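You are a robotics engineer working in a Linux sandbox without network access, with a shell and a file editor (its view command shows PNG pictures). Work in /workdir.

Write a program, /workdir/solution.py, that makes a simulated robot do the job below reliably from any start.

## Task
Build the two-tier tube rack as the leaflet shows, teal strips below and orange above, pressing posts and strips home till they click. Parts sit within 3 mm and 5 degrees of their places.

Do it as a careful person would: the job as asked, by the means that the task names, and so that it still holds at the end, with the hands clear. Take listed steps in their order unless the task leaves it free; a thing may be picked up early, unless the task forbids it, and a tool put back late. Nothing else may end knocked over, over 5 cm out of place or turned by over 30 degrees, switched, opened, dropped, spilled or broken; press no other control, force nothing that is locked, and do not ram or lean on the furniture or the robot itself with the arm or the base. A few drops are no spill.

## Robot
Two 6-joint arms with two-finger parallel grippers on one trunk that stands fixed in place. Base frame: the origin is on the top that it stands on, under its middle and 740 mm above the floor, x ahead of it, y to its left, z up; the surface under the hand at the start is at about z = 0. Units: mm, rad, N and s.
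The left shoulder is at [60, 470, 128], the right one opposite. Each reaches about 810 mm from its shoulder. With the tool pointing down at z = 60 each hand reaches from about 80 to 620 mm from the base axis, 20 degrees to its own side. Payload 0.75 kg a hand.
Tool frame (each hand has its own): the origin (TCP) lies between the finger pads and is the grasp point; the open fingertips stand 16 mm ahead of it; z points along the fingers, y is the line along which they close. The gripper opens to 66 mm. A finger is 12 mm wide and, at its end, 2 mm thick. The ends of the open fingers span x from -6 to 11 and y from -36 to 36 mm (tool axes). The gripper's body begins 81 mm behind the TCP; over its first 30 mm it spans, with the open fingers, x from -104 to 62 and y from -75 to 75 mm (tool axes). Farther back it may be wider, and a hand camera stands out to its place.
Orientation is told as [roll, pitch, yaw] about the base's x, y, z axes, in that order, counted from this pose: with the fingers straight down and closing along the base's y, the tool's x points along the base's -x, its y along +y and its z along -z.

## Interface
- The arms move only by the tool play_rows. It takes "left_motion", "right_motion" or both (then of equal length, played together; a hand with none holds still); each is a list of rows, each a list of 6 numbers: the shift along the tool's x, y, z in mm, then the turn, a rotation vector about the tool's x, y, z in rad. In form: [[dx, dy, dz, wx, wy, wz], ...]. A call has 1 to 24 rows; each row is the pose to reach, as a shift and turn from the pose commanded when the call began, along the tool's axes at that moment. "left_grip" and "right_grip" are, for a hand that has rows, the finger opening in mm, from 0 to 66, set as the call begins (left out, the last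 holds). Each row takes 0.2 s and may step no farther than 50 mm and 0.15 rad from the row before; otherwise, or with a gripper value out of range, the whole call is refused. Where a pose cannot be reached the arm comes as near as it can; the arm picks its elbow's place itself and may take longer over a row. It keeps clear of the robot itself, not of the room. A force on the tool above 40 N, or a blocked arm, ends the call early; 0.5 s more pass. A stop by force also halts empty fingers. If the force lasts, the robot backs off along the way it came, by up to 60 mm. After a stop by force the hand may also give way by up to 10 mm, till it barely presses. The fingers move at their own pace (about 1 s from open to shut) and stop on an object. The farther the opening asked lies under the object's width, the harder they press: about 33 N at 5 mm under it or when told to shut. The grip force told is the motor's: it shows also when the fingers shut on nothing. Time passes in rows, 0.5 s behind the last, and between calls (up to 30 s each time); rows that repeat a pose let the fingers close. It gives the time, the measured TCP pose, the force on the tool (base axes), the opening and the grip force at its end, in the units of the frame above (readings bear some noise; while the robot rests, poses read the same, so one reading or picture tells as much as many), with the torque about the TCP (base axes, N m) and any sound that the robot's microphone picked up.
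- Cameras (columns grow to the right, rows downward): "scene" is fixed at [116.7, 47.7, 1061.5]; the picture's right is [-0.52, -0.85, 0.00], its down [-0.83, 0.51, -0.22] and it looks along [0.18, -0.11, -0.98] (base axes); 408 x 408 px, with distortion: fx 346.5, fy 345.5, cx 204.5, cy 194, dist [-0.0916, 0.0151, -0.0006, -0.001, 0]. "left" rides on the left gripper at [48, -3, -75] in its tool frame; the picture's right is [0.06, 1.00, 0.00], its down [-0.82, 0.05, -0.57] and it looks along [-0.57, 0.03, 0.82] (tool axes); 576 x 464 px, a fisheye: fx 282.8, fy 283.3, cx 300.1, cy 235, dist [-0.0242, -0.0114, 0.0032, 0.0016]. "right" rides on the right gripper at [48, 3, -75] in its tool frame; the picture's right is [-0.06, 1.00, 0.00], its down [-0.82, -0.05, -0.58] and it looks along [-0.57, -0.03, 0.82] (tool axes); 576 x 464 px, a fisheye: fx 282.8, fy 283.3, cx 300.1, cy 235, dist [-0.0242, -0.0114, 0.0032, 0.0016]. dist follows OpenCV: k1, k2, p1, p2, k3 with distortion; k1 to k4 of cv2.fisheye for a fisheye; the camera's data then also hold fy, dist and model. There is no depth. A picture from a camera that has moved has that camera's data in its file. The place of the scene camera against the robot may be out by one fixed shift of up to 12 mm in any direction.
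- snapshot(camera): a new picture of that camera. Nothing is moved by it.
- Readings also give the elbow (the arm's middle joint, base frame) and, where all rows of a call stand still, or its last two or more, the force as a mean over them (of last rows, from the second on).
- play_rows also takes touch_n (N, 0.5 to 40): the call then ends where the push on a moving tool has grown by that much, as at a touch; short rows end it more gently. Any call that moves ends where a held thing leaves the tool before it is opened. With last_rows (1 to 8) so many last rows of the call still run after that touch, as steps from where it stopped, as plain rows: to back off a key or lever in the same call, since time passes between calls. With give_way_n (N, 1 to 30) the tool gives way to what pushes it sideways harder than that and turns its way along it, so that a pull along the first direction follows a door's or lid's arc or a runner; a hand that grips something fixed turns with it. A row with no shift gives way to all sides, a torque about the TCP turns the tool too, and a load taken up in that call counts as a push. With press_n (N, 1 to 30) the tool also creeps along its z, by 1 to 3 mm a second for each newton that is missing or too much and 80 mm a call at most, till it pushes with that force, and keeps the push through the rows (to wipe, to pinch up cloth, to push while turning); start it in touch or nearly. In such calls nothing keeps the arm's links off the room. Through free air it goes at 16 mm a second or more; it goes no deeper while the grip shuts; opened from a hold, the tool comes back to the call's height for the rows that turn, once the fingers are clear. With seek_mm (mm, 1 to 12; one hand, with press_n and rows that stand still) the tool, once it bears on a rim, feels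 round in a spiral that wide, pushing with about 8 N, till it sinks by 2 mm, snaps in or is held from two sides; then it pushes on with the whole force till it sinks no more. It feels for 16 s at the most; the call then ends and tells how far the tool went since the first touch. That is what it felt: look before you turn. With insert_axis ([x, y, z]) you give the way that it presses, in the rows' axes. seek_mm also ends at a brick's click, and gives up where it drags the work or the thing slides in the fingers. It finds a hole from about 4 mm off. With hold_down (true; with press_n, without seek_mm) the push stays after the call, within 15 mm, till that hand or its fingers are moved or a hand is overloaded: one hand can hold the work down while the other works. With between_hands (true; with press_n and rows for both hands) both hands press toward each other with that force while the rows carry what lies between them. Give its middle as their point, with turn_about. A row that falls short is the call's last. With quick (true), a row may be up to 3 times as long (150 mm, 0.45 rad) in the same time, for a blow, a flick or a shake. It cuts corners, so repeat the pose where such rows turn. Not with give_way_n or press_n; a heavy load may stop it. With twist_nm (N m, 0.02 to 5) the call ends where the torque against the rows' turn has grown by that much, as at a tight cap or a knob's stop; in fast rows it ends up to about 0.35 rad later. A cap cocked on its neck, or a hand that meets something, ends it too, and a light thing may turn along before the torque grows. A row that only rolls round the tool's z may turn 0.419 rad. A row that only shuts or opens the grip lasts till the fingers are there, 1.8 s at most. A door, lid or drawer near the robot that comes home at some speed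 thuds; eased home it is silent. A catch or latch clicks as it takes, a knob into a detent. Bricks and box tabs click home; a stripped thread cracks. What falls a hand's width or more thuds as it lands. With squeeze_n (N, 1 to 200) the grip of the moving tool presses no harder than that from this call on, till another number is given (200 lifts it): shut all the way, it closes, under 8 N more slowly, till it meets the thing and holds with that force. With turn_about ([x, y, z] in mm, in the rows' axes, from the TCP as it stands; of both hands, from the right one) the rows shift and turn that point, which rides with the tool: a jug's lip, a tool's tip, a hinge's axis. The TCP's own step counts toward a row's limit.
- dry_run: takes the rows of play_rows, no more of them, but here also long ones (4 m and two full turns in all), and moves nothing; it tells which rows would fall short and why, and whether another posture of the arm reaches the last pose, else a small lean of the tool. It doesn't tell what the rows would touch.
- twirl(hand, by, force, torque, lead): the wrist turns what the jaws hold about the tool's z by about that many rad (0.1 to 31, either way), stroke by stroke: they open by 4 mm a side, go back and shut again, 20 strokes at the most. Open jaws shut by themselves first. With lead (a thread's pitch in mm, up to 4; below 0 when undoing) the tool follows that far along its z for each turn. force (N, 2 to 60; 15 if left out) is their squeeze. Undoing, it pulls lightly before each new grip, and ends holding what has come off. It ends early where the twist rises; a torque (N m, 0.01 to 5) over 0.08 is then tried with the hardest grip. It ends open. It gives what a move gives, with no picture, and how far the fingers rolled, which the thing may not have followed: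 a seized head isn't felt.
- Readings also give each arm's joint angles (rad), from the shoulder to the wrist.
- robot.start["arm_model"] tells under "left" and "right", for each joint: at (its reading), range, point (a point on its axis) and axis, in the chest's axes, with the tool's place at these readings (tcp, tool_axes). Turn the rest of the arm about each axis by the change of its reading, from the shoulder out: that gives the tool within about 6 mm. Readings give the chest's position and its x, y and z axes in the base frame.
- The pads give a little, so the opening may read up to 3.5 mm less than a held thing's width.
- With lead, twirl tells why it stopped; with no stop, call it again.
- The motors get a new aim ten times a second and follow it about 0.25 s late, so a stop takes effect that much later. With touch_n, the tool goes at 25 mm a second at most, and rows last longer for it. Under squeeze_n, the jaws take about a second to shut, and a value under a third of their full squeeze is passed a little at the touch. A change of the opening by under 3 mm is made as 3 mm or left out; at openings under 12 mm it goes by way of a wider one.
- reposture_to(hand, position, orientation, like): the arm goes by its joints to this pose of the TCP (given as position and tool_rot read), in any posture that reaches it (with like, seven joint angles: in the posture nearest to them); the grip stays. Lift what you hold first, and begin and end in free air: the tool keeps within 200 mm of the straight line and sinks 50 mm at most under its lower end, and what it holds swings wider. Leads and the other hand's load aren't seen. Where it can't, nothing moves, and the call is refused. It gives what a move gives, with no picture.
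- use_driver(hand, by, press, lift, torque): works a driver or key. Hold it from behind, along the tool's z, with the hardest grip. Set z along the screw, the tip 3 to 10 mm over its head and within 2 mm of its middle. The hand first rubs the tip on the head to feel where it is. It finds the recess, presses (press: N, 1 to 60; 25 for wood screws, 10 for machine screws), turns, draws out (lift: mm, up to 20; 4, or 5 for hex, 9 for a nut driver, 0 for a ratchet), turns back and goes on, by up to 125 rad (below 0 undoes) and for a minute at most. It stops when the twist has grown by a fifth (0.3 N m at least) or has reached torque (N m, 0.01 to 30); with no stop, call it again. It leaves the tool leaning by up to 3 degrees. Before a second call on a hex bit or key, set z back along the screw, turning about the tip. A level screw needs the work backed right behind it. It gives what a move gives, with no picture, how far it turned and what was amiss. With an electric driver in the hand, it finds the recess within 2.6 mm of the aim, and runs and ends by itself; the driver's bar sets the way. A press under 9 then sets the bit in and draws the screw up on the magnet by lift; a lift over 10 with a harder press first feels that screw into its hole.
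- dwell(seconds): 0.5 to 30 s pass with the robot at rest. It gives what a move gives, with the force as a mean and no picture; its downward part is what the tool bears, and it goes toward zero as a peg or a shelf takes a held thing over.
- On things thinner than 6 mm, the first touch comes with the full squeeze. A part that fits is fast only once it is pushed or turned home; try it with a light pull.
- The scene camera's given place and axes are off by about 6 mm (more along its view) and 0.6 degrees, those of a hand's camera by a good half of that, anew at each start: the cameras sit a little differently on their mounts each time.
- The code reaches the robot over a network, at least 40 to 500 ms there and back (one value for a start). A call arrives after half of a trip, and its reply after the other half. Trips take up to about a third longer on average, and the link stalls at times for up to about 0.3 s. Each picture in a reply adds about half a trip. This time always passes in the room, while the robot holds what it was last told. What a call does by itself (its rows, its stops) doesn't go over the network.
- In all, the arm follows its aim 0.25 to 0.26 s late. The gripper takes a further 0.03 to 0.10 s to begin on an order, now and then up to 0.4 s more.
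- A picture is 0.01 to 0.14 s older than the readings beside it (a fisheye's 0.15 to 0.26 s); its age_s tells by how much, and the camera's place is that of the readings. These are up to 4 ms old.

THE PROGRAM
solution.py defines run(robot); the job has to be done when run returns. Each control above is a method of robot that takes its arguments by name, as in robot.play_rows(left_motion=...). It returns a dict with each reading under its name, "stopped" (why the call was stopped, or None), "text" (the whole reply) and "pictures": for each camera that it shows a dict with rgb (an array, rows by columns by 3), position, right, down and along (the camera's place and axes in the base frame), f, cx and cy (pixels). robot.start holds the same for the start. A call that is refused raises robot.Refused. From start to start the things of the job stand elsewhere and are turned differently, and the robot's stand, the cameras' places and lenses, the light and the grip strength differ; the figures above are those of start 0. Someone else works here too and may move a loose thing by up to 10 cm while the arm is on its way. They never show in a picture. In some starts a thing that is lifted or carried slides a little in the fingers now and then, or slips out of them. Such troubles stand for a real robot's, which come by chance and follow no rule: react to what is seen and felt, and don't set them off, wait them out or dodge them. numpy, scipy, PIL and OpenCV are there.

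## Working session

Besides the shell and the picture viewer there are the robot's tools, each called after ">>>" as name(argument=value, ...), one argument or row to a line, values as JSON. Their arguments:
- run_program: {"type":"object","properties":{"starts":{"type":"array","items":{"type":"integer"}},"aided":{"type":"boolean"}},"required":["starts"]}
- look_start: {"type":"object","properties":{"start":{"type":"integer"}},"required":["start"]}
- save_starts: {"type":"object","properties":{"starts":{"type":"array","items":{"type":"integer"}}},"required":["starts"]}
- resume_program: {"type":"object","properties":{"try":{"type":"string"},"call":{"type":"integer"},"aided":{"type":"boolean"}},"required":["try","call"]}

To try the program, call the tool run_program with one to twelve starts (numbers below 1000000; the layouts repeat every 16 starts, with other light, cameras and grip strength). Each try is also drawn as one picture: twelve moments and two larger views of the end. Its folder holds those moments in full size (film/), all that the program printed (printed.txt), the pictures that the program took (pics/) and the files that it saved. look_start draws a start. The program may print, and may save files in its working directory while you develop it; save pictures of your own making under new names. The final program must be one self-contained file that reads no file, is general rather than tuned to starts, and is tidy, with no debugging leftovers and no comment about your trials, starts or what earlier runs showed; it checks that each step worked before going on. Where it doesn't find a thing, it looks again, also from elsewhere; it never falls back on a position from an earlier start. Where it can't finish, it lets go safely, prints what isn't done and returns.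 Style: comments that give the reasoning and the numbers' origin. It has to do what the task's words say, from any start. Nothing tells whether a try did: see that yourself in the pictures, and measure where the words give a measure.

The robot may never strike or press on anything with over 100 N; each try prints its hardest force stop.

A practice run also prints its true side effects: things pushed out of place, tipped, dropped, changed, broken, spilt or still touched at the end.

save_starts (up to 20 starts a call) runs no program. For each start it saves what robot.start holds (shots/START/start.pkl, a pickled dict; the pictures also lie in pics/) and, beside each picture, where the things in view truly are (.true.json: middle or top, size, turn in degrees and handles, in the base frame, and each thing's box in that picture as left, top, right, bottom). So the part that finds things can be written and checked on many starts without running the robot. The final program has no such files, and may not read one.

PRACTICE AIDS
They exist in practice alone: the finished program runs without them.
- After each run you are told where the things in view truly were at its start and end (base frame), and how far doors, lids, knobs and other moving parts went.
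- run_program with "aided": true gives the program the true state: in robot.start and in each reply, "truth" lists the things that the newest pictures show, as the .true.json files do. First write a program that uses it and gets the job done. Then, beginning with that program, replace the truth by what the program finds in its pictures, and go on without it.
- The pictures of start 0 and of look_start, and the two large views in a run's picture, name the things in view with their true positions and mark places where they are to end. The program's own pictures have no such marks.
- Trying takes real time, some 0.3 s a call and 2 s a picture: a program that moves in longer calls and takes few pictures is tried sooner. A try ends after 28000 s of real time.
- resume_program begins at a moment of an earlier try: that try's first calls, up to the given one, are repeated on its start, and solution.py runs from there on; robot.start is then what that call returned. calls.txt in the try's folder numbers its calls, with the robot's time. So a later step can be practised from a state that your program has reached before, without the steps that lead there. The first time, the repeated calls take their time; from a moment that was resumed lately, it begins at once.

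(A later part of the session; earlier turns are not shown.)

```bash
cd /workdir; ls runs | tail -8; grep "DROP\|rests\|tipped\|SETBACK\|outline\|closed\|FAILED\|CRASH" runs/021_*/debug.txt | cut -c1-220 | head -80; wc src/*.py
```

```text
019_start61
019_start62
019_start63
020_start51
020_start53
020_start57
021_start51
021_start57
runs/021_start51/debug.txt:51     closed 11.0 29.6 [0.5 1.1 0.4]
runs/021_start51/debug.txt:52 DROP teal strip 66 0.6746648748992107 36
runs/021_start51/debug.txt:60     outline [1929, 2556]
runs/021_start51/debug.txt:65     rests -128 [5175 4039 3992 4816 5743 5008] [153.9 -39.    0. ]
runs/021_start51/debug.txt:72     tipped [ -0.3 -12.8  19.8] [  0.  -13.1  19.3] [-3.6 12.1  1.4]
runs/021_start51/debug.txt:77     rests -90 [1792 2543 3353 2503 2447 1577] [172.5 -41.9   0. ]
runs/021_start51/debug.txt:81     tipped [  2.1 -16.1  17.8] [  0.  -15.8  18.6] [-3.9 13.7 -0.8]
runs/021_start51/debug.txt:86     rests 0 [5647 3819 4059 5401 4448 5373] [199.2 -44.4   0. ]
runs/021_start51/debug.txt:95     closed 11.0 30.1 [-0.6 -0.6 -0.3]
runs/021_start51/debug.txt:96 DROP teal strip 82 6.023398905524614 36
runs/021_start51/debug.txt:112     rests 180 [5941 3503 3426 5369 5557 6128] [164.8  -0.3  -0.8]
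runs/021_start51/debug.txt:116     tipped [-2.1 11.2 18.2] [ 0.  13.5 16.3] [-1.6 10.   3.3]
runs/021_start51/debug.txt:121     rests 180 [5910 3403 3509 5410 5628 5962] [157.3 -10.4  -0.8]
runs/021_start51/debug.txt:127     tipped [ 1.  12.8 15.2] [ 0.  13.5 16.3] [-1.8 10.   0.9]
runs/021_start51/debug.txt:132     rests 180 [6081 3288 3309 5399 5737 6235] [145.1 -27.   -0.9]
runs/021_start51/debug.txt:135     tipped [ 0.5 12.  15.7] [ 0.  13.5 16.3] [-0.9 10.6 -0.2]
runs/021_start51/debug.txt:140     rests 180 [5864 3719 3765 5178 5528 5892] [134.6 -41.2  -0.9]
runs/021_start51/debug.txt:144     tipped [ 0.5 12.3 14.3] [ 0.  13.5 16.3] [-1.1  9.5  0.7]
runs/021_start51/debug.txt:157     closed 11.0 30.4 [ 0.1 -1.3 -0.2]
runs/021_start51/debug.txt:158 DROP teal strip 75 1.3433439154459743 36
runs/021_start51/debug.txt:172     rests 128 [5054 4209 4178 5796 4697 4959] [192.2 -16.1   0.4]
runs/021_start51/debug.txt:176     tipped [ 0.6 14.8 21.2] [ 0.  13.1 19.3] [-3.   9.5  2.1]
runs/021_start51/debug.txt:181     rests 0 [5930 3705 3706 5182 5506 5864] [180.9 -31.1   0.4]
runs/021_start51/debug.txt:190     closed 11.0 30.0 [-0.2 -0.8 -0.3]
runs/021_start51/debug.txt:191 DROP teal strip 80 2.0664631404679725 36
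runs/021_start51/debug.txt:200     outline [1496, 2043]
runs/021_start51/debug.txt:208     closed 19.0 29.5 [-0.  -1.  -1.1]
runs/021_start51/debug.txt:209 DROP rail 79 1.3733653839122517 30
runs/021_start51/debug.txt:216     outline [4056, 6074]
runs/021_start57/debug.txt:51     closed 10.8 33.1 [0.6 0.3 0.1]
runs/021_start57/debug.txt:52 DROP teal strip 72 16.00913379145108 8
runs/021_start57/debug.txt:60     outline [1424, 2617]
runs/021_start57/debug.txt:64     rests -128 [5250 4089 4172 4424 5664 5231] [117.9  39.3   0. ]
runs/021_start57/debug.txt:68     tipped [ -2.4 -11.8  21.5] [  0.  -13.1  19.3] [-1.3  8.   3.9]
runs/021_start57/debug.txt:73     rests -128 [5021 3478 3401 4651 5236 5014] [120.5  35.3   0. ]
runs/021_start57/debug.txt:78     tipped [ -1.6 -11.7  20. ] [  0.  -13.1  19.3] [-3.5  8.2  1.1]
runs/021_start57/debug.txt:83     rests -90 [ 629 2012 2903 1533 1091  286] [136.2  32.6   0. ]
runs/021_start57/debug.txt:86     tipped [ -2.4 -15.8  21.5] [  0.  -15.8  18.6] [-3.   8.2  0.6]
runs/021_start57/debug.txt:91     rests 0 [4748 3272 3376 4594 3926 4418] [151.1  33.1   0. ]
runs/021_start57/debug.txt:102     closed 10.8 32.5 [-0.1 -1.3 -0.4]
runs/021_start57/debug.txt:103 DROP teal strip 76 10.025473195146272 8
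runs/021_start57/debug.txt:104 SETBACK stopped in row 6 (left hand): the held thing left the tool; the commanded pose is now the measured one
runs/021_start57/debug.txt:113     rests 0 [4225 2698 2782 3952 3656 3929] [153.8  34.8  -0.3]
runs/021_start57/debug.txt:120     closed 10.8 32.8 [-0.2 -1.  -0.3]
runs/021_start57/debug.txt:121 DROP teal strip 80 4.051193854853198 8
runs/021_start57/debug.txt:134     rests 0 [5711 3472 3531 5233 5260 5330] [536.8 385.2  -0.9]
runs/021_start57/debug.txt:136 SETBACK a teal strip is no longer where it was
runs/021_start57/debug.txt:145     rests 0 [6050 3517 3782 5763 4922 5918] [600.7 444.7  -0.5]
runs/021_start57/debug.txt:153     closed 10.8 33.2 [ 1.3 -0.4 -0. ]
runs/021_start57/debug.txt:154 DROP teal strip 77 2.6934541337516915 8
runs/021_start57/debug.txt:173     closed 19.2 33.2 [1.  0.5 0.2]
runs/021_start57/debug.txt:174 DROP rail 73 28.57362090459533 2
runs/021_start57/debug.txt:186     outline [-4992]
   118    526   4034 src/a_vis.py
   300   2251  16112 src/b_fit.py
   172   1338   8370 src/c_shapes.py
   339   2208  17448 src/d_arm.py
   326   2372  18165 src/e_find.py
   286   2260  15560 src/f_plan.py
   303   1947  16601 src/g_world.py
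   509   3567  29341 src/h_job.py
  2353  16469 125631 total
```

```bash
cd /workdir; cat dev/x_drop.py; cat dev/build.py
```

```text
def drop_rolled(job, thing, roll, height):
    starts = holds(job.arms, thing.kind, thing.place, job.relief(thing))
    plan = Plan(thing, starts, starts)
    if plan.cost > 6:
        return None
    plan = job.take(plan)
    arm = plan.arm
    job.lift(arm, 45)
    relief = job.relief()
    spots = job.free_spots(thing)
    wide = grid_of(np.linspace(-90, 90, 13), np.linspace(-50, 50, 6), [0])
    spots = spots[relief.depths(apply(spots, wide))[1] == 0]
    spots = np.r_[spots, spots @ pose(rotation=rot_z(np.pi))]
    goals = np.concatenate([shifted(spots, height * Z) @ pose(rotation=rot_x(k * roll)) @ inverse(arm.load.place) for k in (1, -1)])
    cost = pose_costs(arm, goals, 40, relief, 30) + 0.3 * np.abs(arm.joints(goals) - arm.q).sum(1)
    say("DROP", thing.kind, round(np.degrees(roll)), cost.min(), len(spots))
    job.travel(arm, arm.joints(goals[cost.argmin()]), hold=2)
    job.lost = Thing(thing.kind, arm.true_pose() @ arm.load.place)
    arm.load = None
    arm.grip(50, 4)
    job.lift(arm, 60)
    return arm


def run(robot):
    job = Job(robot)
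    job.survey()
    job.checkpoint(0)
    rng = np.random.default_rng(int(abs(job.calibration.rack[0, 3])))
    for kind in ("teal strip", "rail"):
        thing = min(job.stock(kind), key=lambda t: Plan(t, *[holds(job.arms, t.kind, t.place, job.relief(t))] * 2).cost)
        for n in range(8):
            try:
                drop_rolled(job, thing, rng.uniform(1.15, 1.45), 55)
            except Setback as e:
                say("SETBACK", e)
                job.recover()
            job.search(kind, 2)
            thing = job.stock(kind)[-1]
            if sum(1 for l in open("debug.txt") if "DROP " + kind in l) >= 4:
                break
import sys,glob,argparse
# python3 dev/build.py [--final] [--last STEP] [--resume RUN STEP] [extra files] -> solution.py
a=argparse.ArgumentParser(); a.add_argument('extra',nargs='*'); a.add_argument('--last',type=int,default=99); a.add_argument('--resume',nargs=2); a.add_argument('--final',action='store_true'); a=a.parse_args()
s=''.join(open(p).read() for p in sorted(glob.glob('/workdir/src/*.py'))+a.extra)
if not a.final:
    s+=open('/workdir/dev/trace.py').read()+f"_LAST={a.last}\n_RESUME={(a.resume[0],int(a.resume[1])) if a.resume else None}\n"
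open('/workdir/solution.py','w').write(s); compile(s,'solution.py','exec')
```

```bash
cd /workdir; cat src/h_job.py
```

```text
# ---------------------------------------------------------------- the job

# How far above its seat a part first meets its pins, socket or posts; the points of it that must find them; and
# the pitch at which to search for them, about as much as their tapers catch.
ENTRY = {"post": 20.0, "rail": POST_FOOT + POST_LENGTH - UPPER_FOOT, "teal strip": 9.0, "orange strip": 9.0}
KEY = {"post": POST_LENGTH / 2, "rail": POST_Y, "teal strip": PIN_Y, "orange strip": PIN_Y}
SEARCH_PITCH = {"post": 2.0, "rail": 1.4, "teal strip": 1.0, "orange strip": 1.0}
SPIRAL = np.array([np.sqrt(max(i - 1, 0)) * 0.65 * pointing(2.4 * i, np.pi / 2) for i in range(12)])
FINGERTIPS = [(3.3, 0, TIP)]


def hold_doubt(hold, shifts, turns):
    """The covariance of a held part's pose, from shifts and from turns about the pads: each one sigma, in tool axes."""
    lever = hold[:3, 3] - [3.3, 0, 10]
    steps = [np.r_[shift, 0, 0, 0] for shift in shifts] + [np.r_[np.cross(turn, lever), turn] for turn in turns]
    steps = np.array(steps) @ np.kron(np.eye(2), hold[:3, :3])
    return steps.T @ steps


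class Job(World):

    # ------------------------------------------------------------ choosing

    def choose(self, kind, seats):
        """The next move. All seats are shared out among the parts first, so that none is left with a bad match."""
        if kind == "post" and (plan := self.clearing()):
            return plan
        rack, relief, things = self.calibration.rack, self.relief(), self.stock(kind)
        ends = [holds(self.arms, kind, rack @ seat, relief, seated=True) for seat in seats]
        starts = [holds(self.arms, kind, thing.place, self.relief(thing)) for thing in things]
        plans = [[Plan(thing, start, end, seat) for end, seat in zip(ends, seats)] for thing, start in zip(things, starts)]
        costs = np.array([[min(plan.cost, 40) - 5 * self.in_the_way(plan.thing) for plan in row] for row in plans])
        pairs = list(zip(*linear_sum_assignment(costs)))
        if kind == "post":      # the far ones first: the hand leans over the near sockets to reach them
            i, j = max(pairs, key=lambda p: np.linalg.norm((rack @ seats[p[1]])[:3, 3] - plans[p[0]][p[1]].arm.shoulder))
        else:
            i, j = min(pairs, key=lambda p: costs[p])
        plan = plans[i][j]
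        say(kind, costs.min(1), plan.arm.side, plan.thing.place[:3, 3], "cost", round(plan.cost, 1), "seat", plan.seat[:3, 3], "grasp", *plan.grasp[:3, 2:].T)
        if plan.cost > 9:
            plan = min([plan] + self.relays(plan.thing, starts[i], ends[j]), key=lambda plan: plan.cost)
            say("  relay", plan.seat is None, round(plan.cost, 1), plan.arm.side, plan.target[:3, 3])
        if not np.isfinite(plan.cost):
            raise Failed(f"a {kind} is out of reach")
        return plan

    def clearing(self):
        """A move for a part that lies so close to the rack that the hand would have no room once the rack is tall."""
        for kind, seats in STEPS[3:]:
            ends = holds(self.arms, kind, self.calibration.rack @ seats[0], self.relief(), seated=True)
            for thing in self.stock(kind):
                now, later = (holds(self.arms, kind, thing.place, self.relief(thing, finished)) for finished in (False, True))
                limit = min(Plan(thing, later, ends).cost, 40)
                if limit > Plan(thing, now, ends).cost + 6:
                    plans = [plan for plan in self.relays(thing, now, ends) if plan.cost < limit]
                    say("  clearing", kind, thing.place[:3, 3], round(limit, 1), [round(plan.cost) for plan in plans][:3])
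                    if plans:
                        return min(plans, key=lambda plan: plan.cost)

    def on_rack(self, thing):
        return (np.abs(apply(inverse(self.calibration.rack), thing.line(5))[:, :2]) < [122, 104]).all(1).any()

    def in_the_way(self, thing):
        """Whether it lies on something else, or on the rack."""
        return self.on_rack(thing) or (thing.kind == "tube" and thing.place[2, 3] > 9 and not self.cradled(thing))

    def free_spots(self, thing):
        """Places on the bare table where this part could lie with 20 mm to spare."""
        spots = np.array([pose((x, y, TUBE_RADIUS * (thing.kind in RODS)), rot_z(turn)) for x, y, turn in grid_of(
            np.arange(130, 560, 35), np.arange(-440, 441, 40), np.radians([0, 45, 90, 135]))])
        footprint = grid_of(np.linspace(-0.5, 0.5, 17) * thing.length, [-12, 12], [0])
        return spots[self.relief(thing).depths(apply(spots, footprint) * [1, 1, 0])[2] == 0]

    def relays(self, thing, starts, ends):
        """Moves to a free spot of the table, from where another grasp or the other arm can take it to its seat."""
        relief, plans = self.relief(thing, finished=True), []
        for place in self.rng.permutation(self.free_spots(thing))[:60 * (thing.kind != "post")]:
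            between = holds(self.arms, thing.kind, place, relief)
            plans.append(Plan(thing, starts, between))
            plans[-1].cost += Plan(Thing(thing.kind, place), between, ends).cost + 3
        return plans

    # ------------------------------------------------------------ taking

    def lose(self, thing, reason):
        self.loose.remove(thing)
        self.lost = thing
        raise Setback(reason)

    def refit(self, thing, shot, afresh=False):
        """Fits a loose part against the camera as the readings place it, so that the arm's errors cancel."""
        kind, place, share = thing.kind, upright(thing.kind, thing.place), 0
        if thing.standing:      # its ring tells little about its height, which the block fixes
            cov = spread(1.2, 5, 5, 0, 0, 0) if afresh else spread(1.2, 1.5, 1.5, 0, 0, 0)
        elif afresh:
            cov = spread(8, 8, 10, 0, 0.08, 0.04) if kind in RODS else spread(4, 4, 5, 0.02, 0.05, 0.03)
        else:                   # between two postures, the readings' errors differ by about a millimetre
            cov = thing.cov + spread(1.1, 1.1, 0.8, 0.005, 0.005, 0.005)
        places = [place]
        if not thing.standing and not self.on_rack(thing):      # the rack is no ground to trace a part against
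            traced, share = trace_bar(shot, kind, place, 90 * afresh, 2 + 10 * afresh)
            if afresh and share > 0.4 and kind != "rail":       # a rail is too tall to be traced on one plane
                places.append(traced)
        if kind in RODS and not thing.standing:
            fits = [fit_rod(shot, place, cov, thing.length, 25 if afresh else 14, 10 if afresh else 7) for place in places]
            place, cov, share, ends = max(fits, key=lambda fit: fit[3])
            thing.ends = ends + thing.ends * (not afresh)
            there = share > (0.25 if self.on_rack(thing) else 0.45)
        else:
            trial = Thing(kind, places[-1], cov)
            cov = align(shot, shot.camera, np.zeros((6, 6)), [trial] + self.scenery(thing), shot.mask, 3)[1][6:12, 6:12]
            place, there = trial.place, share > 0.35 or trial.seen > 11 and trial.support > (0.33 if thing.standing else 0.45)
            say("      edges", trial.seen, round(trial.support, 2))
        say("    refit", round(share, 2), place[:3, 3] - thing.place[:3, 3], place[:3, 3], np.degrees(place[2, :2]))
        if not there:
            self.lose(thing, f"a {kind} is no longer where it was")
        thing.place, thing.cov = place, cov

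    def measure(self, arm, thing, near):
        """Looks at a part from afar. A tube may lie aslant on other things, which only shows from two sides."""
        if thing.standing:
            self.refit(thing, self.look(arm, thing.place[:3, 3] + np.outer([45, 65], Z), near, 140), True)
        elif thing.kind in RODS:
            across = upright(thing.kind, thing.place)[:3, 1]
            for k in (1, -1):
                self.refit(thing, self.look(arm, thing.line(5), near, 190, 30 * (0.3 * k * across - Z)), k > 0)
        else:
            self.refit(thing, self.look(arm, thing.line(5), near, 200), True)

    def turn_up(self, arm, thing, grasp):
        """A fallen strip or rail may rest on another side. Its outline from two sides tells; pushes tip it back."""
        for _ in range(4):
            areas, near = 0, arm.joints(thing.place @ grasp)
            for k in (1, -1):
                shot = self.look(arm, thing.line(5), near, 200, 30 * (0.3 * k * thing.place[:3, 1] - Z))
                found = match_outlines(shot, thing.kind, thing.place)
                areas = areas + np.array([area for area, _ in found])
                thing.place = found[areas.argmax()][1]
            roll, _, corners = resting_ways(thing.kind, thing.place)[areas.argmax()]
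            say("    rests", round(np.degrees(roll)), areas.astype(int), thing.place[:3, 3])
            if roll == 0 or areas.max() < 1000:     # the last: it is not here, as the next look will find
                return
            self.tip_over(arm, thing, grasp, np.sign(roll), corners)

    def tip_over(self, arm, thing, grasp, k, corners):
        """Leads the shut fingertips against the part's upper side, along the arc about the edge that it is to tip over."""
        pivot = k * (k * corners[corners[:, 2] < 0.5, 1]).max() * Y
        touch = np.array([0, -k * corners[:, 1].max(), corners[:, 2].max() - 4.5]) - pivot
        sweep = np.arctan2(abs(touch[1]), touch[2]) + 0.45
        way = [pivot + touch - 8 * k * Y] + [pivot + rot_x(-k * angle) @ touch for angle in np.linspace(0, sweep, 8)]
        # The fingers flare backward; leaning back, they meet it with their tips.
        leans = [rot_x(k * lean) @ grasp[:3, :3] for lean in (0.4, 0.2, 0)]
        options = np.array([[thing.place @ pose(point - R @ FINGERTIPS[0], R) for point in way] for R in leans])
        tools = options[(pose_costs(arm, options[:, 0], 0, self.relief(thing), LIFT) + [0, 0.5, 1]).argmin()]
        over = shifted(tools[0], 15 * Z)
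        self.travel(arm, arm.joints(over), hold=2, grip=0)
        arm.settle(over, FINGERTIPS, [2, 2, 4], 3)
        arm.line(tools[0], pace=8, hold=1, free=False)
        arm.settle(tools[0], FINGERTIPS, [3, 3, 1.5], 3, BEARING)
        arm.follow(arm.joints(tools[1:]), hold=1, free=False)
        say("    tipped", apply(inverse(thing.place), apply(arm.true_pose(), FINGERTIPS[0])), way[-1], arm.force)
        self.lift(arm)
        thing.place = thing.place @ pose(pivot + 7 * k * Y)

    def take(self, plan):
        """Measures the part from afar and from close by, and grips it. Gives the plan as it was carried out."""
        arm, thing, kind = plan.arm, plan.thing, plan.thing.kind
        if thing.fallen and kind not in RODS:
            self.turn_up(arm, thing, inverse(thing.place) @ plan.source @ plan.grasp)
        self.measure(arm, thing, arm.joints(plan.source @ plan.grasp))
        relief = self.relief(thing)
        plan = Plan(thing, holds([arm], kind, thing.place, relief), plan.ends, plan.seat)
        thing.misses = thing.misses + 3 * (GRASPS[kind][0][:, :3, 2] @ plan.grasp[:3, 2] > 0.99)
        if not np.isfinite(plan.cost):
            raise Setback("out of this arm's reach")
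        turn = inverse(upright(kind, thing.place)) @ plan.source
        above = shifted(plan.source @ plan.grasp, 28 * Z)
        # Wide open, the fingers hide the least; but they may not have the room.
        roomy = relief.depths(apply(above, hand_points(66)))[1] == 0
        self.travel(arm, arm.joints(above), hold=2, grip=66 if roomy else min(plan.opening + 12, 66))
        self.refit(thing, arm.snapshot())
        if kind in RODS and not thing.standing and thing.ends < 3:      # of five: the close look shows only one
            self.lose(thing, f"the ends of a {kind} do not show")

        plan.source = upright(kind, thing.place) @ turn
        tool, strip = plan.source @ plan.grasp, "strip" in kind
        over = shifted(tool, (10 if strip else 18) * Z)
        arm.line(over, grip=plan.opening, hold=3)
        arm.settle(over, FINGERTIPS, [1.1, 1.1, 4] if strip else [2, 2, 5], 4)
        arm.line(shifted(tool, -2.0 * strip * Z), pace=8, hold=1, free=not strip)
        arm.settle(shifted(tool, -0.8 * strip * Z), FINGERTIPS, [2.2, 2.2, 1.8 if strip else 1.0], 3, BEARING)
        miss = apply(arm.true_pose(), FINGERTIPS[0]) - apply(tool, FINGERTIPS[0])
        say("    at grasp", miss, arm.force, arm.opening)
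        if np.abs(miss).max() > 3.2:
            self.lose(thing, "the fingers did not get down beside the part")
        if arm.force[2] > BEARING:      # pressed on the table, the fingers would scrape as they close
            arm.send([arm.poised(arm.q)] * 2)
        arm.grip(0, 3)
        say("    closed", arm.opening, arm.reply[arm.side + "_grip_force"], apply(arm.true_pose(), FINGERTIPS[0]) - apply(tool, FINGERTIPS[0]))
        if abs(arm.opening + 0.7 - plan.width) > 2:       # the pads give about 0.7 mm
            arm.grip(min(plan.opening + 8, 66))
            self.lose(thing, "the fingers did not close on the part")

        # Closing centres the part between the fingers and turns it into their plane.
        hold = inverse(arm.true_pose()) @ plan.source
        hold = pose(hold[:3, 3] * [1, 0, 1], rot_vec(np.cross(hold[:3, :3] @ plan.grasp[:3, 1], Y)) @ hold[:3, :3])
        along = hold[:3, 0]
        self.loose.remove(thing)
        doubt = hold_doubt(hold, np.diag([1.4, 0.3, 1.3]), [0.02 * along, 0.015 * Y, 0.006 * np.cross(along, Y)])
        arm.load = Thing(kind, hold, doubt, held=True)
        arm.load.misses, arm.load.source = thing.misses, plan.source
        return plan

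    def lift(self, arm, by=LIFT):
        arm.follow([raised(arm, arm.q, h) for h in np.linspace(0, by, int(by / 15) + 2)[1:]])

    def release(self, arm):
        arm.load = None
        arm.grip(min(arm.opening + 11.5, 66), 2)
        self.lift(arm)

    def put_aside(self, arm):
        """A post goes back into the block; any other part to the nearest free spot that suits the way it is held."""
        load, place = arm.load, arm.load.source
        spots = self.free_spots(load)
        if len(spots) and not (load.kind == "post" and abs(place[2, 0]) > 0.8):
            spots = np.r_[spots, spots @ pose(rotation=rot_z(np.pi))]
            tools = spots @ inverse(load.place)
            costs = pose_costs(arm, tools, arm.opening + 11.5, self.relief(), LIFT) + np.abs(arm.joints(tools) - arm.q).sum(1)
            place = spots[costs.argmin()] if np.isfinite(costs.min()) else place
        self.set_down(arm, place)

    def set_down(self, arm, place):
        """Puts the held part at a place off the rack."""
        load = arm.load
        self.travel(arm, arm.joints(shifted(place @ inverse(load.place), 32 * Z)), hold=1)
        self.sight_load(arm, arm.snapshot())
        tool = place @ inverse(load.place)
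        arm.settle(shifted(tool, 28 * Z), load.line(), [1.2, 1.2, 4], 4)
        arm.line(shifted(tool, 4 * Z), pace=8, free=False)
        arm.sink(place[:3, 3], 9)
        self.loose.append(Thing(load.kind, upright(load.kind, arm.true_pose() @ load.place)))
        self.loose[-1].misses = load.misses
        self.release(arm)

    # ------------------------------------------------------------ placing

    def sight_load(self, arm, shot):
        """Fits the held part. It may have slid, mostly downward, and turned between the pads; so a wide search
        is made as well, and counts if it explains clearly more edges."""
        load, down = arm.load, -arm.true_pose()[2, :3] * [1, 0, 1]
        creep = hold_doubt(load.place, [0.2 * X, 0.2 * Z], [0.003 * Y])
        slide = hold_doubt(load.place, [5 * down, 4 * X, 2 * Z], [0.06 * Y])
        fits = [Body(load.pieces, inverse(arm.mount) @ load.place, load.cov + more, carried=True) for more in (creep, slide)]
        for body in fits:
            body.cov = align(shot, shot.camera, np.zeros((6, 6)), [body] + self.scenery(), shot.mask, 3)[1][6:12, 6:12]
        slid = fits[1].support > 0.5 and fits[1].evidence > 1.1 * fits[0].evidence + 3.5
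        say("    load", "SLID" * int(slid), *[(b.seen, round(b.support, 2), round(b.evidence), step_to(load.place, arm.mount @ b.place) * [1, 1, 1, 57, 57, 57]) for b in fits])
        load.place, load.cov = arm.mount @ fits[int(slid)].place, fits[int(slid)].cov

    def sight_both(self, arm):
        """A close picture of the held part over its seat; False if the rack does not show where it should."""
        shot = arm.snapshot()
        there = self.sight_rack(shot, least=14)     # the hand hides most of the rack, but the rest is near
        self.sight_load(arm, shot)
        return there

    def tool_for(self, arm, place):
        """The tool's pose with the held part at a place in the rack's axes."""
        return self.calibration.rack @ place @ inverse(arm.load.place)

    def off_seat(self, arm, target, points):
        """How far these points of the held part are from their places, in the rack's axes."""
        return apply(inverse(self.calibration.rack) @ arm.true_pose() @ arm.load.place, points) - apply(target, points)

    def hover(self, arm, target, height):
        """A wide look at the rack, and then a close one from over the seat; once more, if the two disagree."""
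        kind, over = arm.load.kind, shifted(target, height * Z)
        marks = grid_of([-RAIL_X, RAIL_X], np.linspace(-POST_Y, POST_Y, 5), [30 if kind == "post" else target[2, 3]])
        for _ in range(2):
            self.sight_load(arm, self.look_at_rack(arm, marks, over))
            if min(arm.slack(arm.joints(self.tool_for(arm, place))) for place in (target, over)) < -0.08:
                raise Setback("the seat is out of reach with the part held like this")
            # A strip or a rail would hide the very rail that it is to meet: it steps aside, towards the arm.
            side = np.sign(apply(inverse(self.calibration.rack), arm.shoulder)[0] - target[0, 3]) * (kind not in RODS)
            self.travel(arm, arm.joints(self.tool_for(arm, shifted(over, 28 * side * X))), hold=1)
            if self.sight_both(arm):
                break

    def look_at_rack(self, arm, points, held_at=None):
        """A picture of these points of the rack, measured against the rack, which may have been pushed or moved."""
        for attempt, doubt in enumerate((2, 8, 2, 8)):
            if attempt == 2:
                self.relocate_rack()
            self.calibration.loosen_rack((doubt, doubt, doubt / 130))
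            near = None if held_at is None else arm.joints(self.tool_for(arm, held_at))
            shot = self.look(arm, apply(self.calibration.rack, points), near, 200)
            if self.sight_rack(shot):
                return shot
        raise Setback("the rack does not show from close by")

    def push_on(self, arm, target):
        """Tries the part on its pins, socket or posts in a spiral of light touches, and presses it home once it sinks."""
        kind, entry = arm.load.kind, ENTRY[arm.load.kind]
        keys = np.outer([1] if kind == "post" else [1, -1], KEY[kind] * X)
        self.hover(arm, target, entry + 16)
        point = apply(self.calibration.rack @ target, keys).mean(0)
        # The shoulder lowers the part along an arc, which is to pass through the aim where the part enters.
        arc = arm.rates(point + entry * Z)[:, 1]
        arm.clicked = False
        for offset in SPIRAL * SEARCH_PITCH[kind]:
            def over():
                return shifted(self.tool_for(arm, shifted(target, offset + (entry - 1) * Z)), 6 * arc / arc[2])

            arm.line(over(), pace=12, hold=1)
            self.sight_both(arm)
            arm.settle(over(), apply(arm.load.place, keys), [0.8, 0.8, 2.5], 5)
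            say("    over", offset, *self.off_seat(arm, target, keys))
            arm.sink(point, entry + 14)
            height = self.off_seat(arm, target, keys)[:, 2].mean()
            say("      down", *self.off_seat(arm, target, keys), arm.force)
            # On the rim, a part is as high as its entry; with one end only on a pin or post, half as high.
            if height < (0.7 if "strip" in kind else 0.45) * entry and self.press_home(arm, target, keys):
                return True
            self.lift(arm, max(entry + 5 - self.off_seat(arm, target, keys)[:, 2].min(), 4))
            self.calibration.loosen_rack((0.7, 0.7, 0.005))
            arm.load.cov = arm.load.cov + hold_doubt(arm.load.place, [0.5 * Z], [0.015 * Y])
        return False

    def press_home(self, arm, target, keys):
        """Presses harder till it clicks; push fits take up to 30 N. A rail has no click, and only has to be down."""
        clicks = arm.load.kind != "rail"
        rest, point = arm.q, apply(self.calibration.rack @ target, keys).mean(0)
        for force in range(8, 37 if clicks else 17, 4):
            arm.press(rest, point, [force - 2, force, force])
            off = self.off_seat(arm, target, keys).mean(0)
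            say("      press", force, *self.off_seat(arm, target, keys), arm.force, arm.clicked)
            if arm.clicked or np.linalg.norm(arm.force) > 33 or np.abs(off).max() > 10:     # the last: it gives way
                break
        arm.press(rest, point, np.linspace(force, 0, 4)[1:])
        say("      eased", *self.off_seat(arm, target, keys), arm.force, arm.clicked, arm.opening)
        return arm.clicked if clicks else abs(off[2]) < 4.5

    def lay_tube(self, arm, target, attempt):
        """A tube has under 1 mm to spare at each end. So one end is dipped into its pocket and slid to the back wall.

        A second attempt dips and slides farther, in case the tube is not where it is thought to be in the fingers.
        """
        self.hover(arm, target, 28)

        def dipped(k, angle, out, up):
            end = target[:3, 3] + k * TUBE_LENGTH / 2 * X
            return self.tool_for(arm, pose(end + k * out * X + up * Z, rot_y(k * angle)) @ pose(-end) @ target)

        # First the end that the camera sees, if the arm allows.
        seen = -np.sign((target @ inverse(arm.load.place))[0, 0])
        first = max((seen, -seen), key=lambda k: min(arm.slack(arm.joints(dipped(k, 0.08, 0, 18))), 0.03))
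        ends, pads = np.outer([1, -1], TUBE_LENGTH / 2 * X), -(arm.load.place[:3, 3] @ arm.load.place[:3, 0]) * X
        angle, back, out, up = ((0.08, -6, 3, 2.5), (0.11, -10, 7, 0))[attempt]
        for k in (first, -first):
            arm.line(dipped(k, angle, back, 18), hold=1)
            arm.settle(dipped(k, angle, back, 18), arm.load.line(), [2, 1.8, 4], 3)
            for place in (dipped(k, angle, back, up), dipped(k, angle, out, up), dipped(k, 0, out - 0.5, 2)):
                arm.line(place, pace=5, free=False)
                say("    tube", k, *self.off_seat(arm, target, ends), arm.force)
            arm.sink(apply(self.calibration.rack @ target, pads), 12)
            height = self.off_seat(arm, target, pads)[2]
            say("    tube down", round(height, 1), pads[0].round(), *self.off_seat(arm, target, ends), arm.force)
            # With an end on top of a wall, its middle would stay 6.5 mm too high; with nothing under it, it sinks on.
            if -6 < height < 4 + 1.5 * attempt:
                return True
            self.lift(arm, 20 - min(height, 2))
        return False

    def inspect_rail(self, arm, seat):
        """A rail has no click to vouch for it. An end that has missed its post lies 13 mm or more too high."""
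        for _ in range(2):
            self.calibration.loosen_rack((2, 2, 0.015))
            rack = self.calibration.rack
            rail = Thing("rail", rack @ seat, spread(2, 2, 5, 0.02, 0.05, 0.02))
            self.sight_rack(self.look(arm, rail.line(5)), [rail])
            off = apply(inverse(rack), rail.line()) - Thing("rail", seat).line()
            say("    check", rail.seen, round(rail.support, 2), *off)
            if off[:, 2].max() < 7.5 and rail.support > 0.4:
                return
        self.loose.append(rail)
        raise Setback("a rail is not in its seat")

    def inspect_tubes(self, arm, wanted):
        """Looks at the ends of the tubes of one tier, till each end of those `wanted` has been seen in its pocket.

        A tube that shows out of its pocket twice, or once with no picture to the contrary, is taken to be loose again.
        """
        tier = [part for part in self.built if part.kind == "tube" and part.place[2, 3] == wanted[0].place[2, 3]]
        votes = {(part, k): 0 for part in tier for k in (1, -1)}
        for _ in range(4):
            open_ends = [(part, k) for (part, k), vote in votes.items() if vote == -1 or vote == 0 and part in wanted]
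            if not open_ends:
                break
            ends = np.array([part.place[:3, 3] + k * x * X for part, k in open_ends for x in (95, 115)])
            shot = self.look_at_rack(arm, ends)
            for part, k in votes:
                votes[part, k] += {True: 1, None: 0, False: -1}[pocket_filled(shot, self.calibration.rack @ part.place, k)]
            say("    pockets", [(int(part.place[1, 3]), vote) for (part, k), vote in votes.items() if vote < 1])
        astray = [part for part in tier if min(votes[part, 1], votes[part, -1]) < 0]
        for part in astray:
            self.built.remove(part)
            self.loose.append(Thing("tube", shifted(self.calibration.rack @ part.place, 7 * Z)))
        if astray:
            raise Setback("a tube is not in its pockets")

    def deliver(self, plan):
        """Brings the held part into its seat, and checks that it is there."""
        arm, kind = plan.arm, plan.thing.kind
        target = inverse(self.calibration.rack) @ plan.target
        for attempt in range(2):
            if self.lay_tube(arm, target, attempt) if kind == "tube" else self.push_on(arm, target):
                break
            self.lift(arm, 25)
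        else:
            if "strip" in kind:     # a tube that sticks out would be in its way
                self.put_aside(arm)
                self.inspect_tubes(arm, [part for part in self.built if part.kind == "tube"][-5:])
            raise Setback(f"a {kind} does not go in")
        self.release(arm)
        if kind == "rail":
            self.inspect_rail(arm, plan.seat)
        self.built.append(Thing(kind, plan.seat))
        if kind == "tube":
            self.inspect_tubes(arm, self.built[-1:])

    # ------------------------------------------------------------ step by step

    def recover(self):
        """Gets the hands free."""
        for arm in sorted(self.arms, key=lambda arm: arm is not self.busy):
            if arm.load and arm.opening < 5:
                self.lost, arm.load = Thing(arm.load.kind, arm.true_pose() @ arm.load.place), None
            if arm is self.busy:
                self.lift(arm)
            if arm.load:
                self.call_up(arm)
                self.put_aside(arm)

    def open_step(self):
        """The first step of the leaflet that is not done: its number, the kind of part, and the empty seats."""
        for number, (kind, seats) in enumerate(STEPS):
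            seats = [seat for seat in seats if not any(np.allclose(part.place[:3, 3], seat[:3, 3]) for part in self.built)]
            if seats:
                return number, kind, seats

    def build(self):
        """Moves part after part. Each step may take 8 more moves than it has seats, twice over for relays."""
        moves, trouble = [0] * len(STEPS), None
        while step := self.open_step():
            number, kind, seats = step
            if not moves[number] and not trouble:
                self.checkpoint(number)
            moves[number] += 1
            if moves[number] > 2 * len(STEPS[number][1]) + 8:
                raise Failed(f"a {kind} could not be put in ({trouble})")
            try:
                if trouble:
                    self.recover()
                    trouble = None
                self.search(kind, len(seats))
                plan = self.take(self.choose(kind, seats))
                self.lift(plan.arm)
                if plan.seat is None:
                    self.set_down(plan.arm, plan.target)
                else:
                    self.deliver(plan)
            except Setback as setback:
                say("SETBACK", setback)
                trouble = setback
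        self.checkpoint(len(STEPS))

    def checkpoint(self, number):
        pass

    def withdraw(self):
        """Leaves the hands empty and clear of everything."""
        for _ in range(3):
            try:
                if any(arm.load for arm in self.arms):
                    self.recover()
                if self.busy:
                    self.travel(self.busy, self.resting(self.busy), grip=66)
                return
            except Setback as setback:
                print(f"Held up while withdrawing: {setback}.")

    def missing(self):
        counts = {kind: COUNT[kind] - sum(part.kind == kind for part in self.built) for kind in COUNT}
        return ", ".join(f"{count} x {kind}" for kind, count in counts.items() if count)


def run(robot):
    job = Job(robot)
    try:
        job.survey()
        job.build()
        print("The rack is built.")
    except (Failed, Setback, robot.Refused) as reason:
        say("FAILED", reason)
        print(f"Not done: {reason}. Not built in: {job.missing()}.")
    job.withdraw()
```

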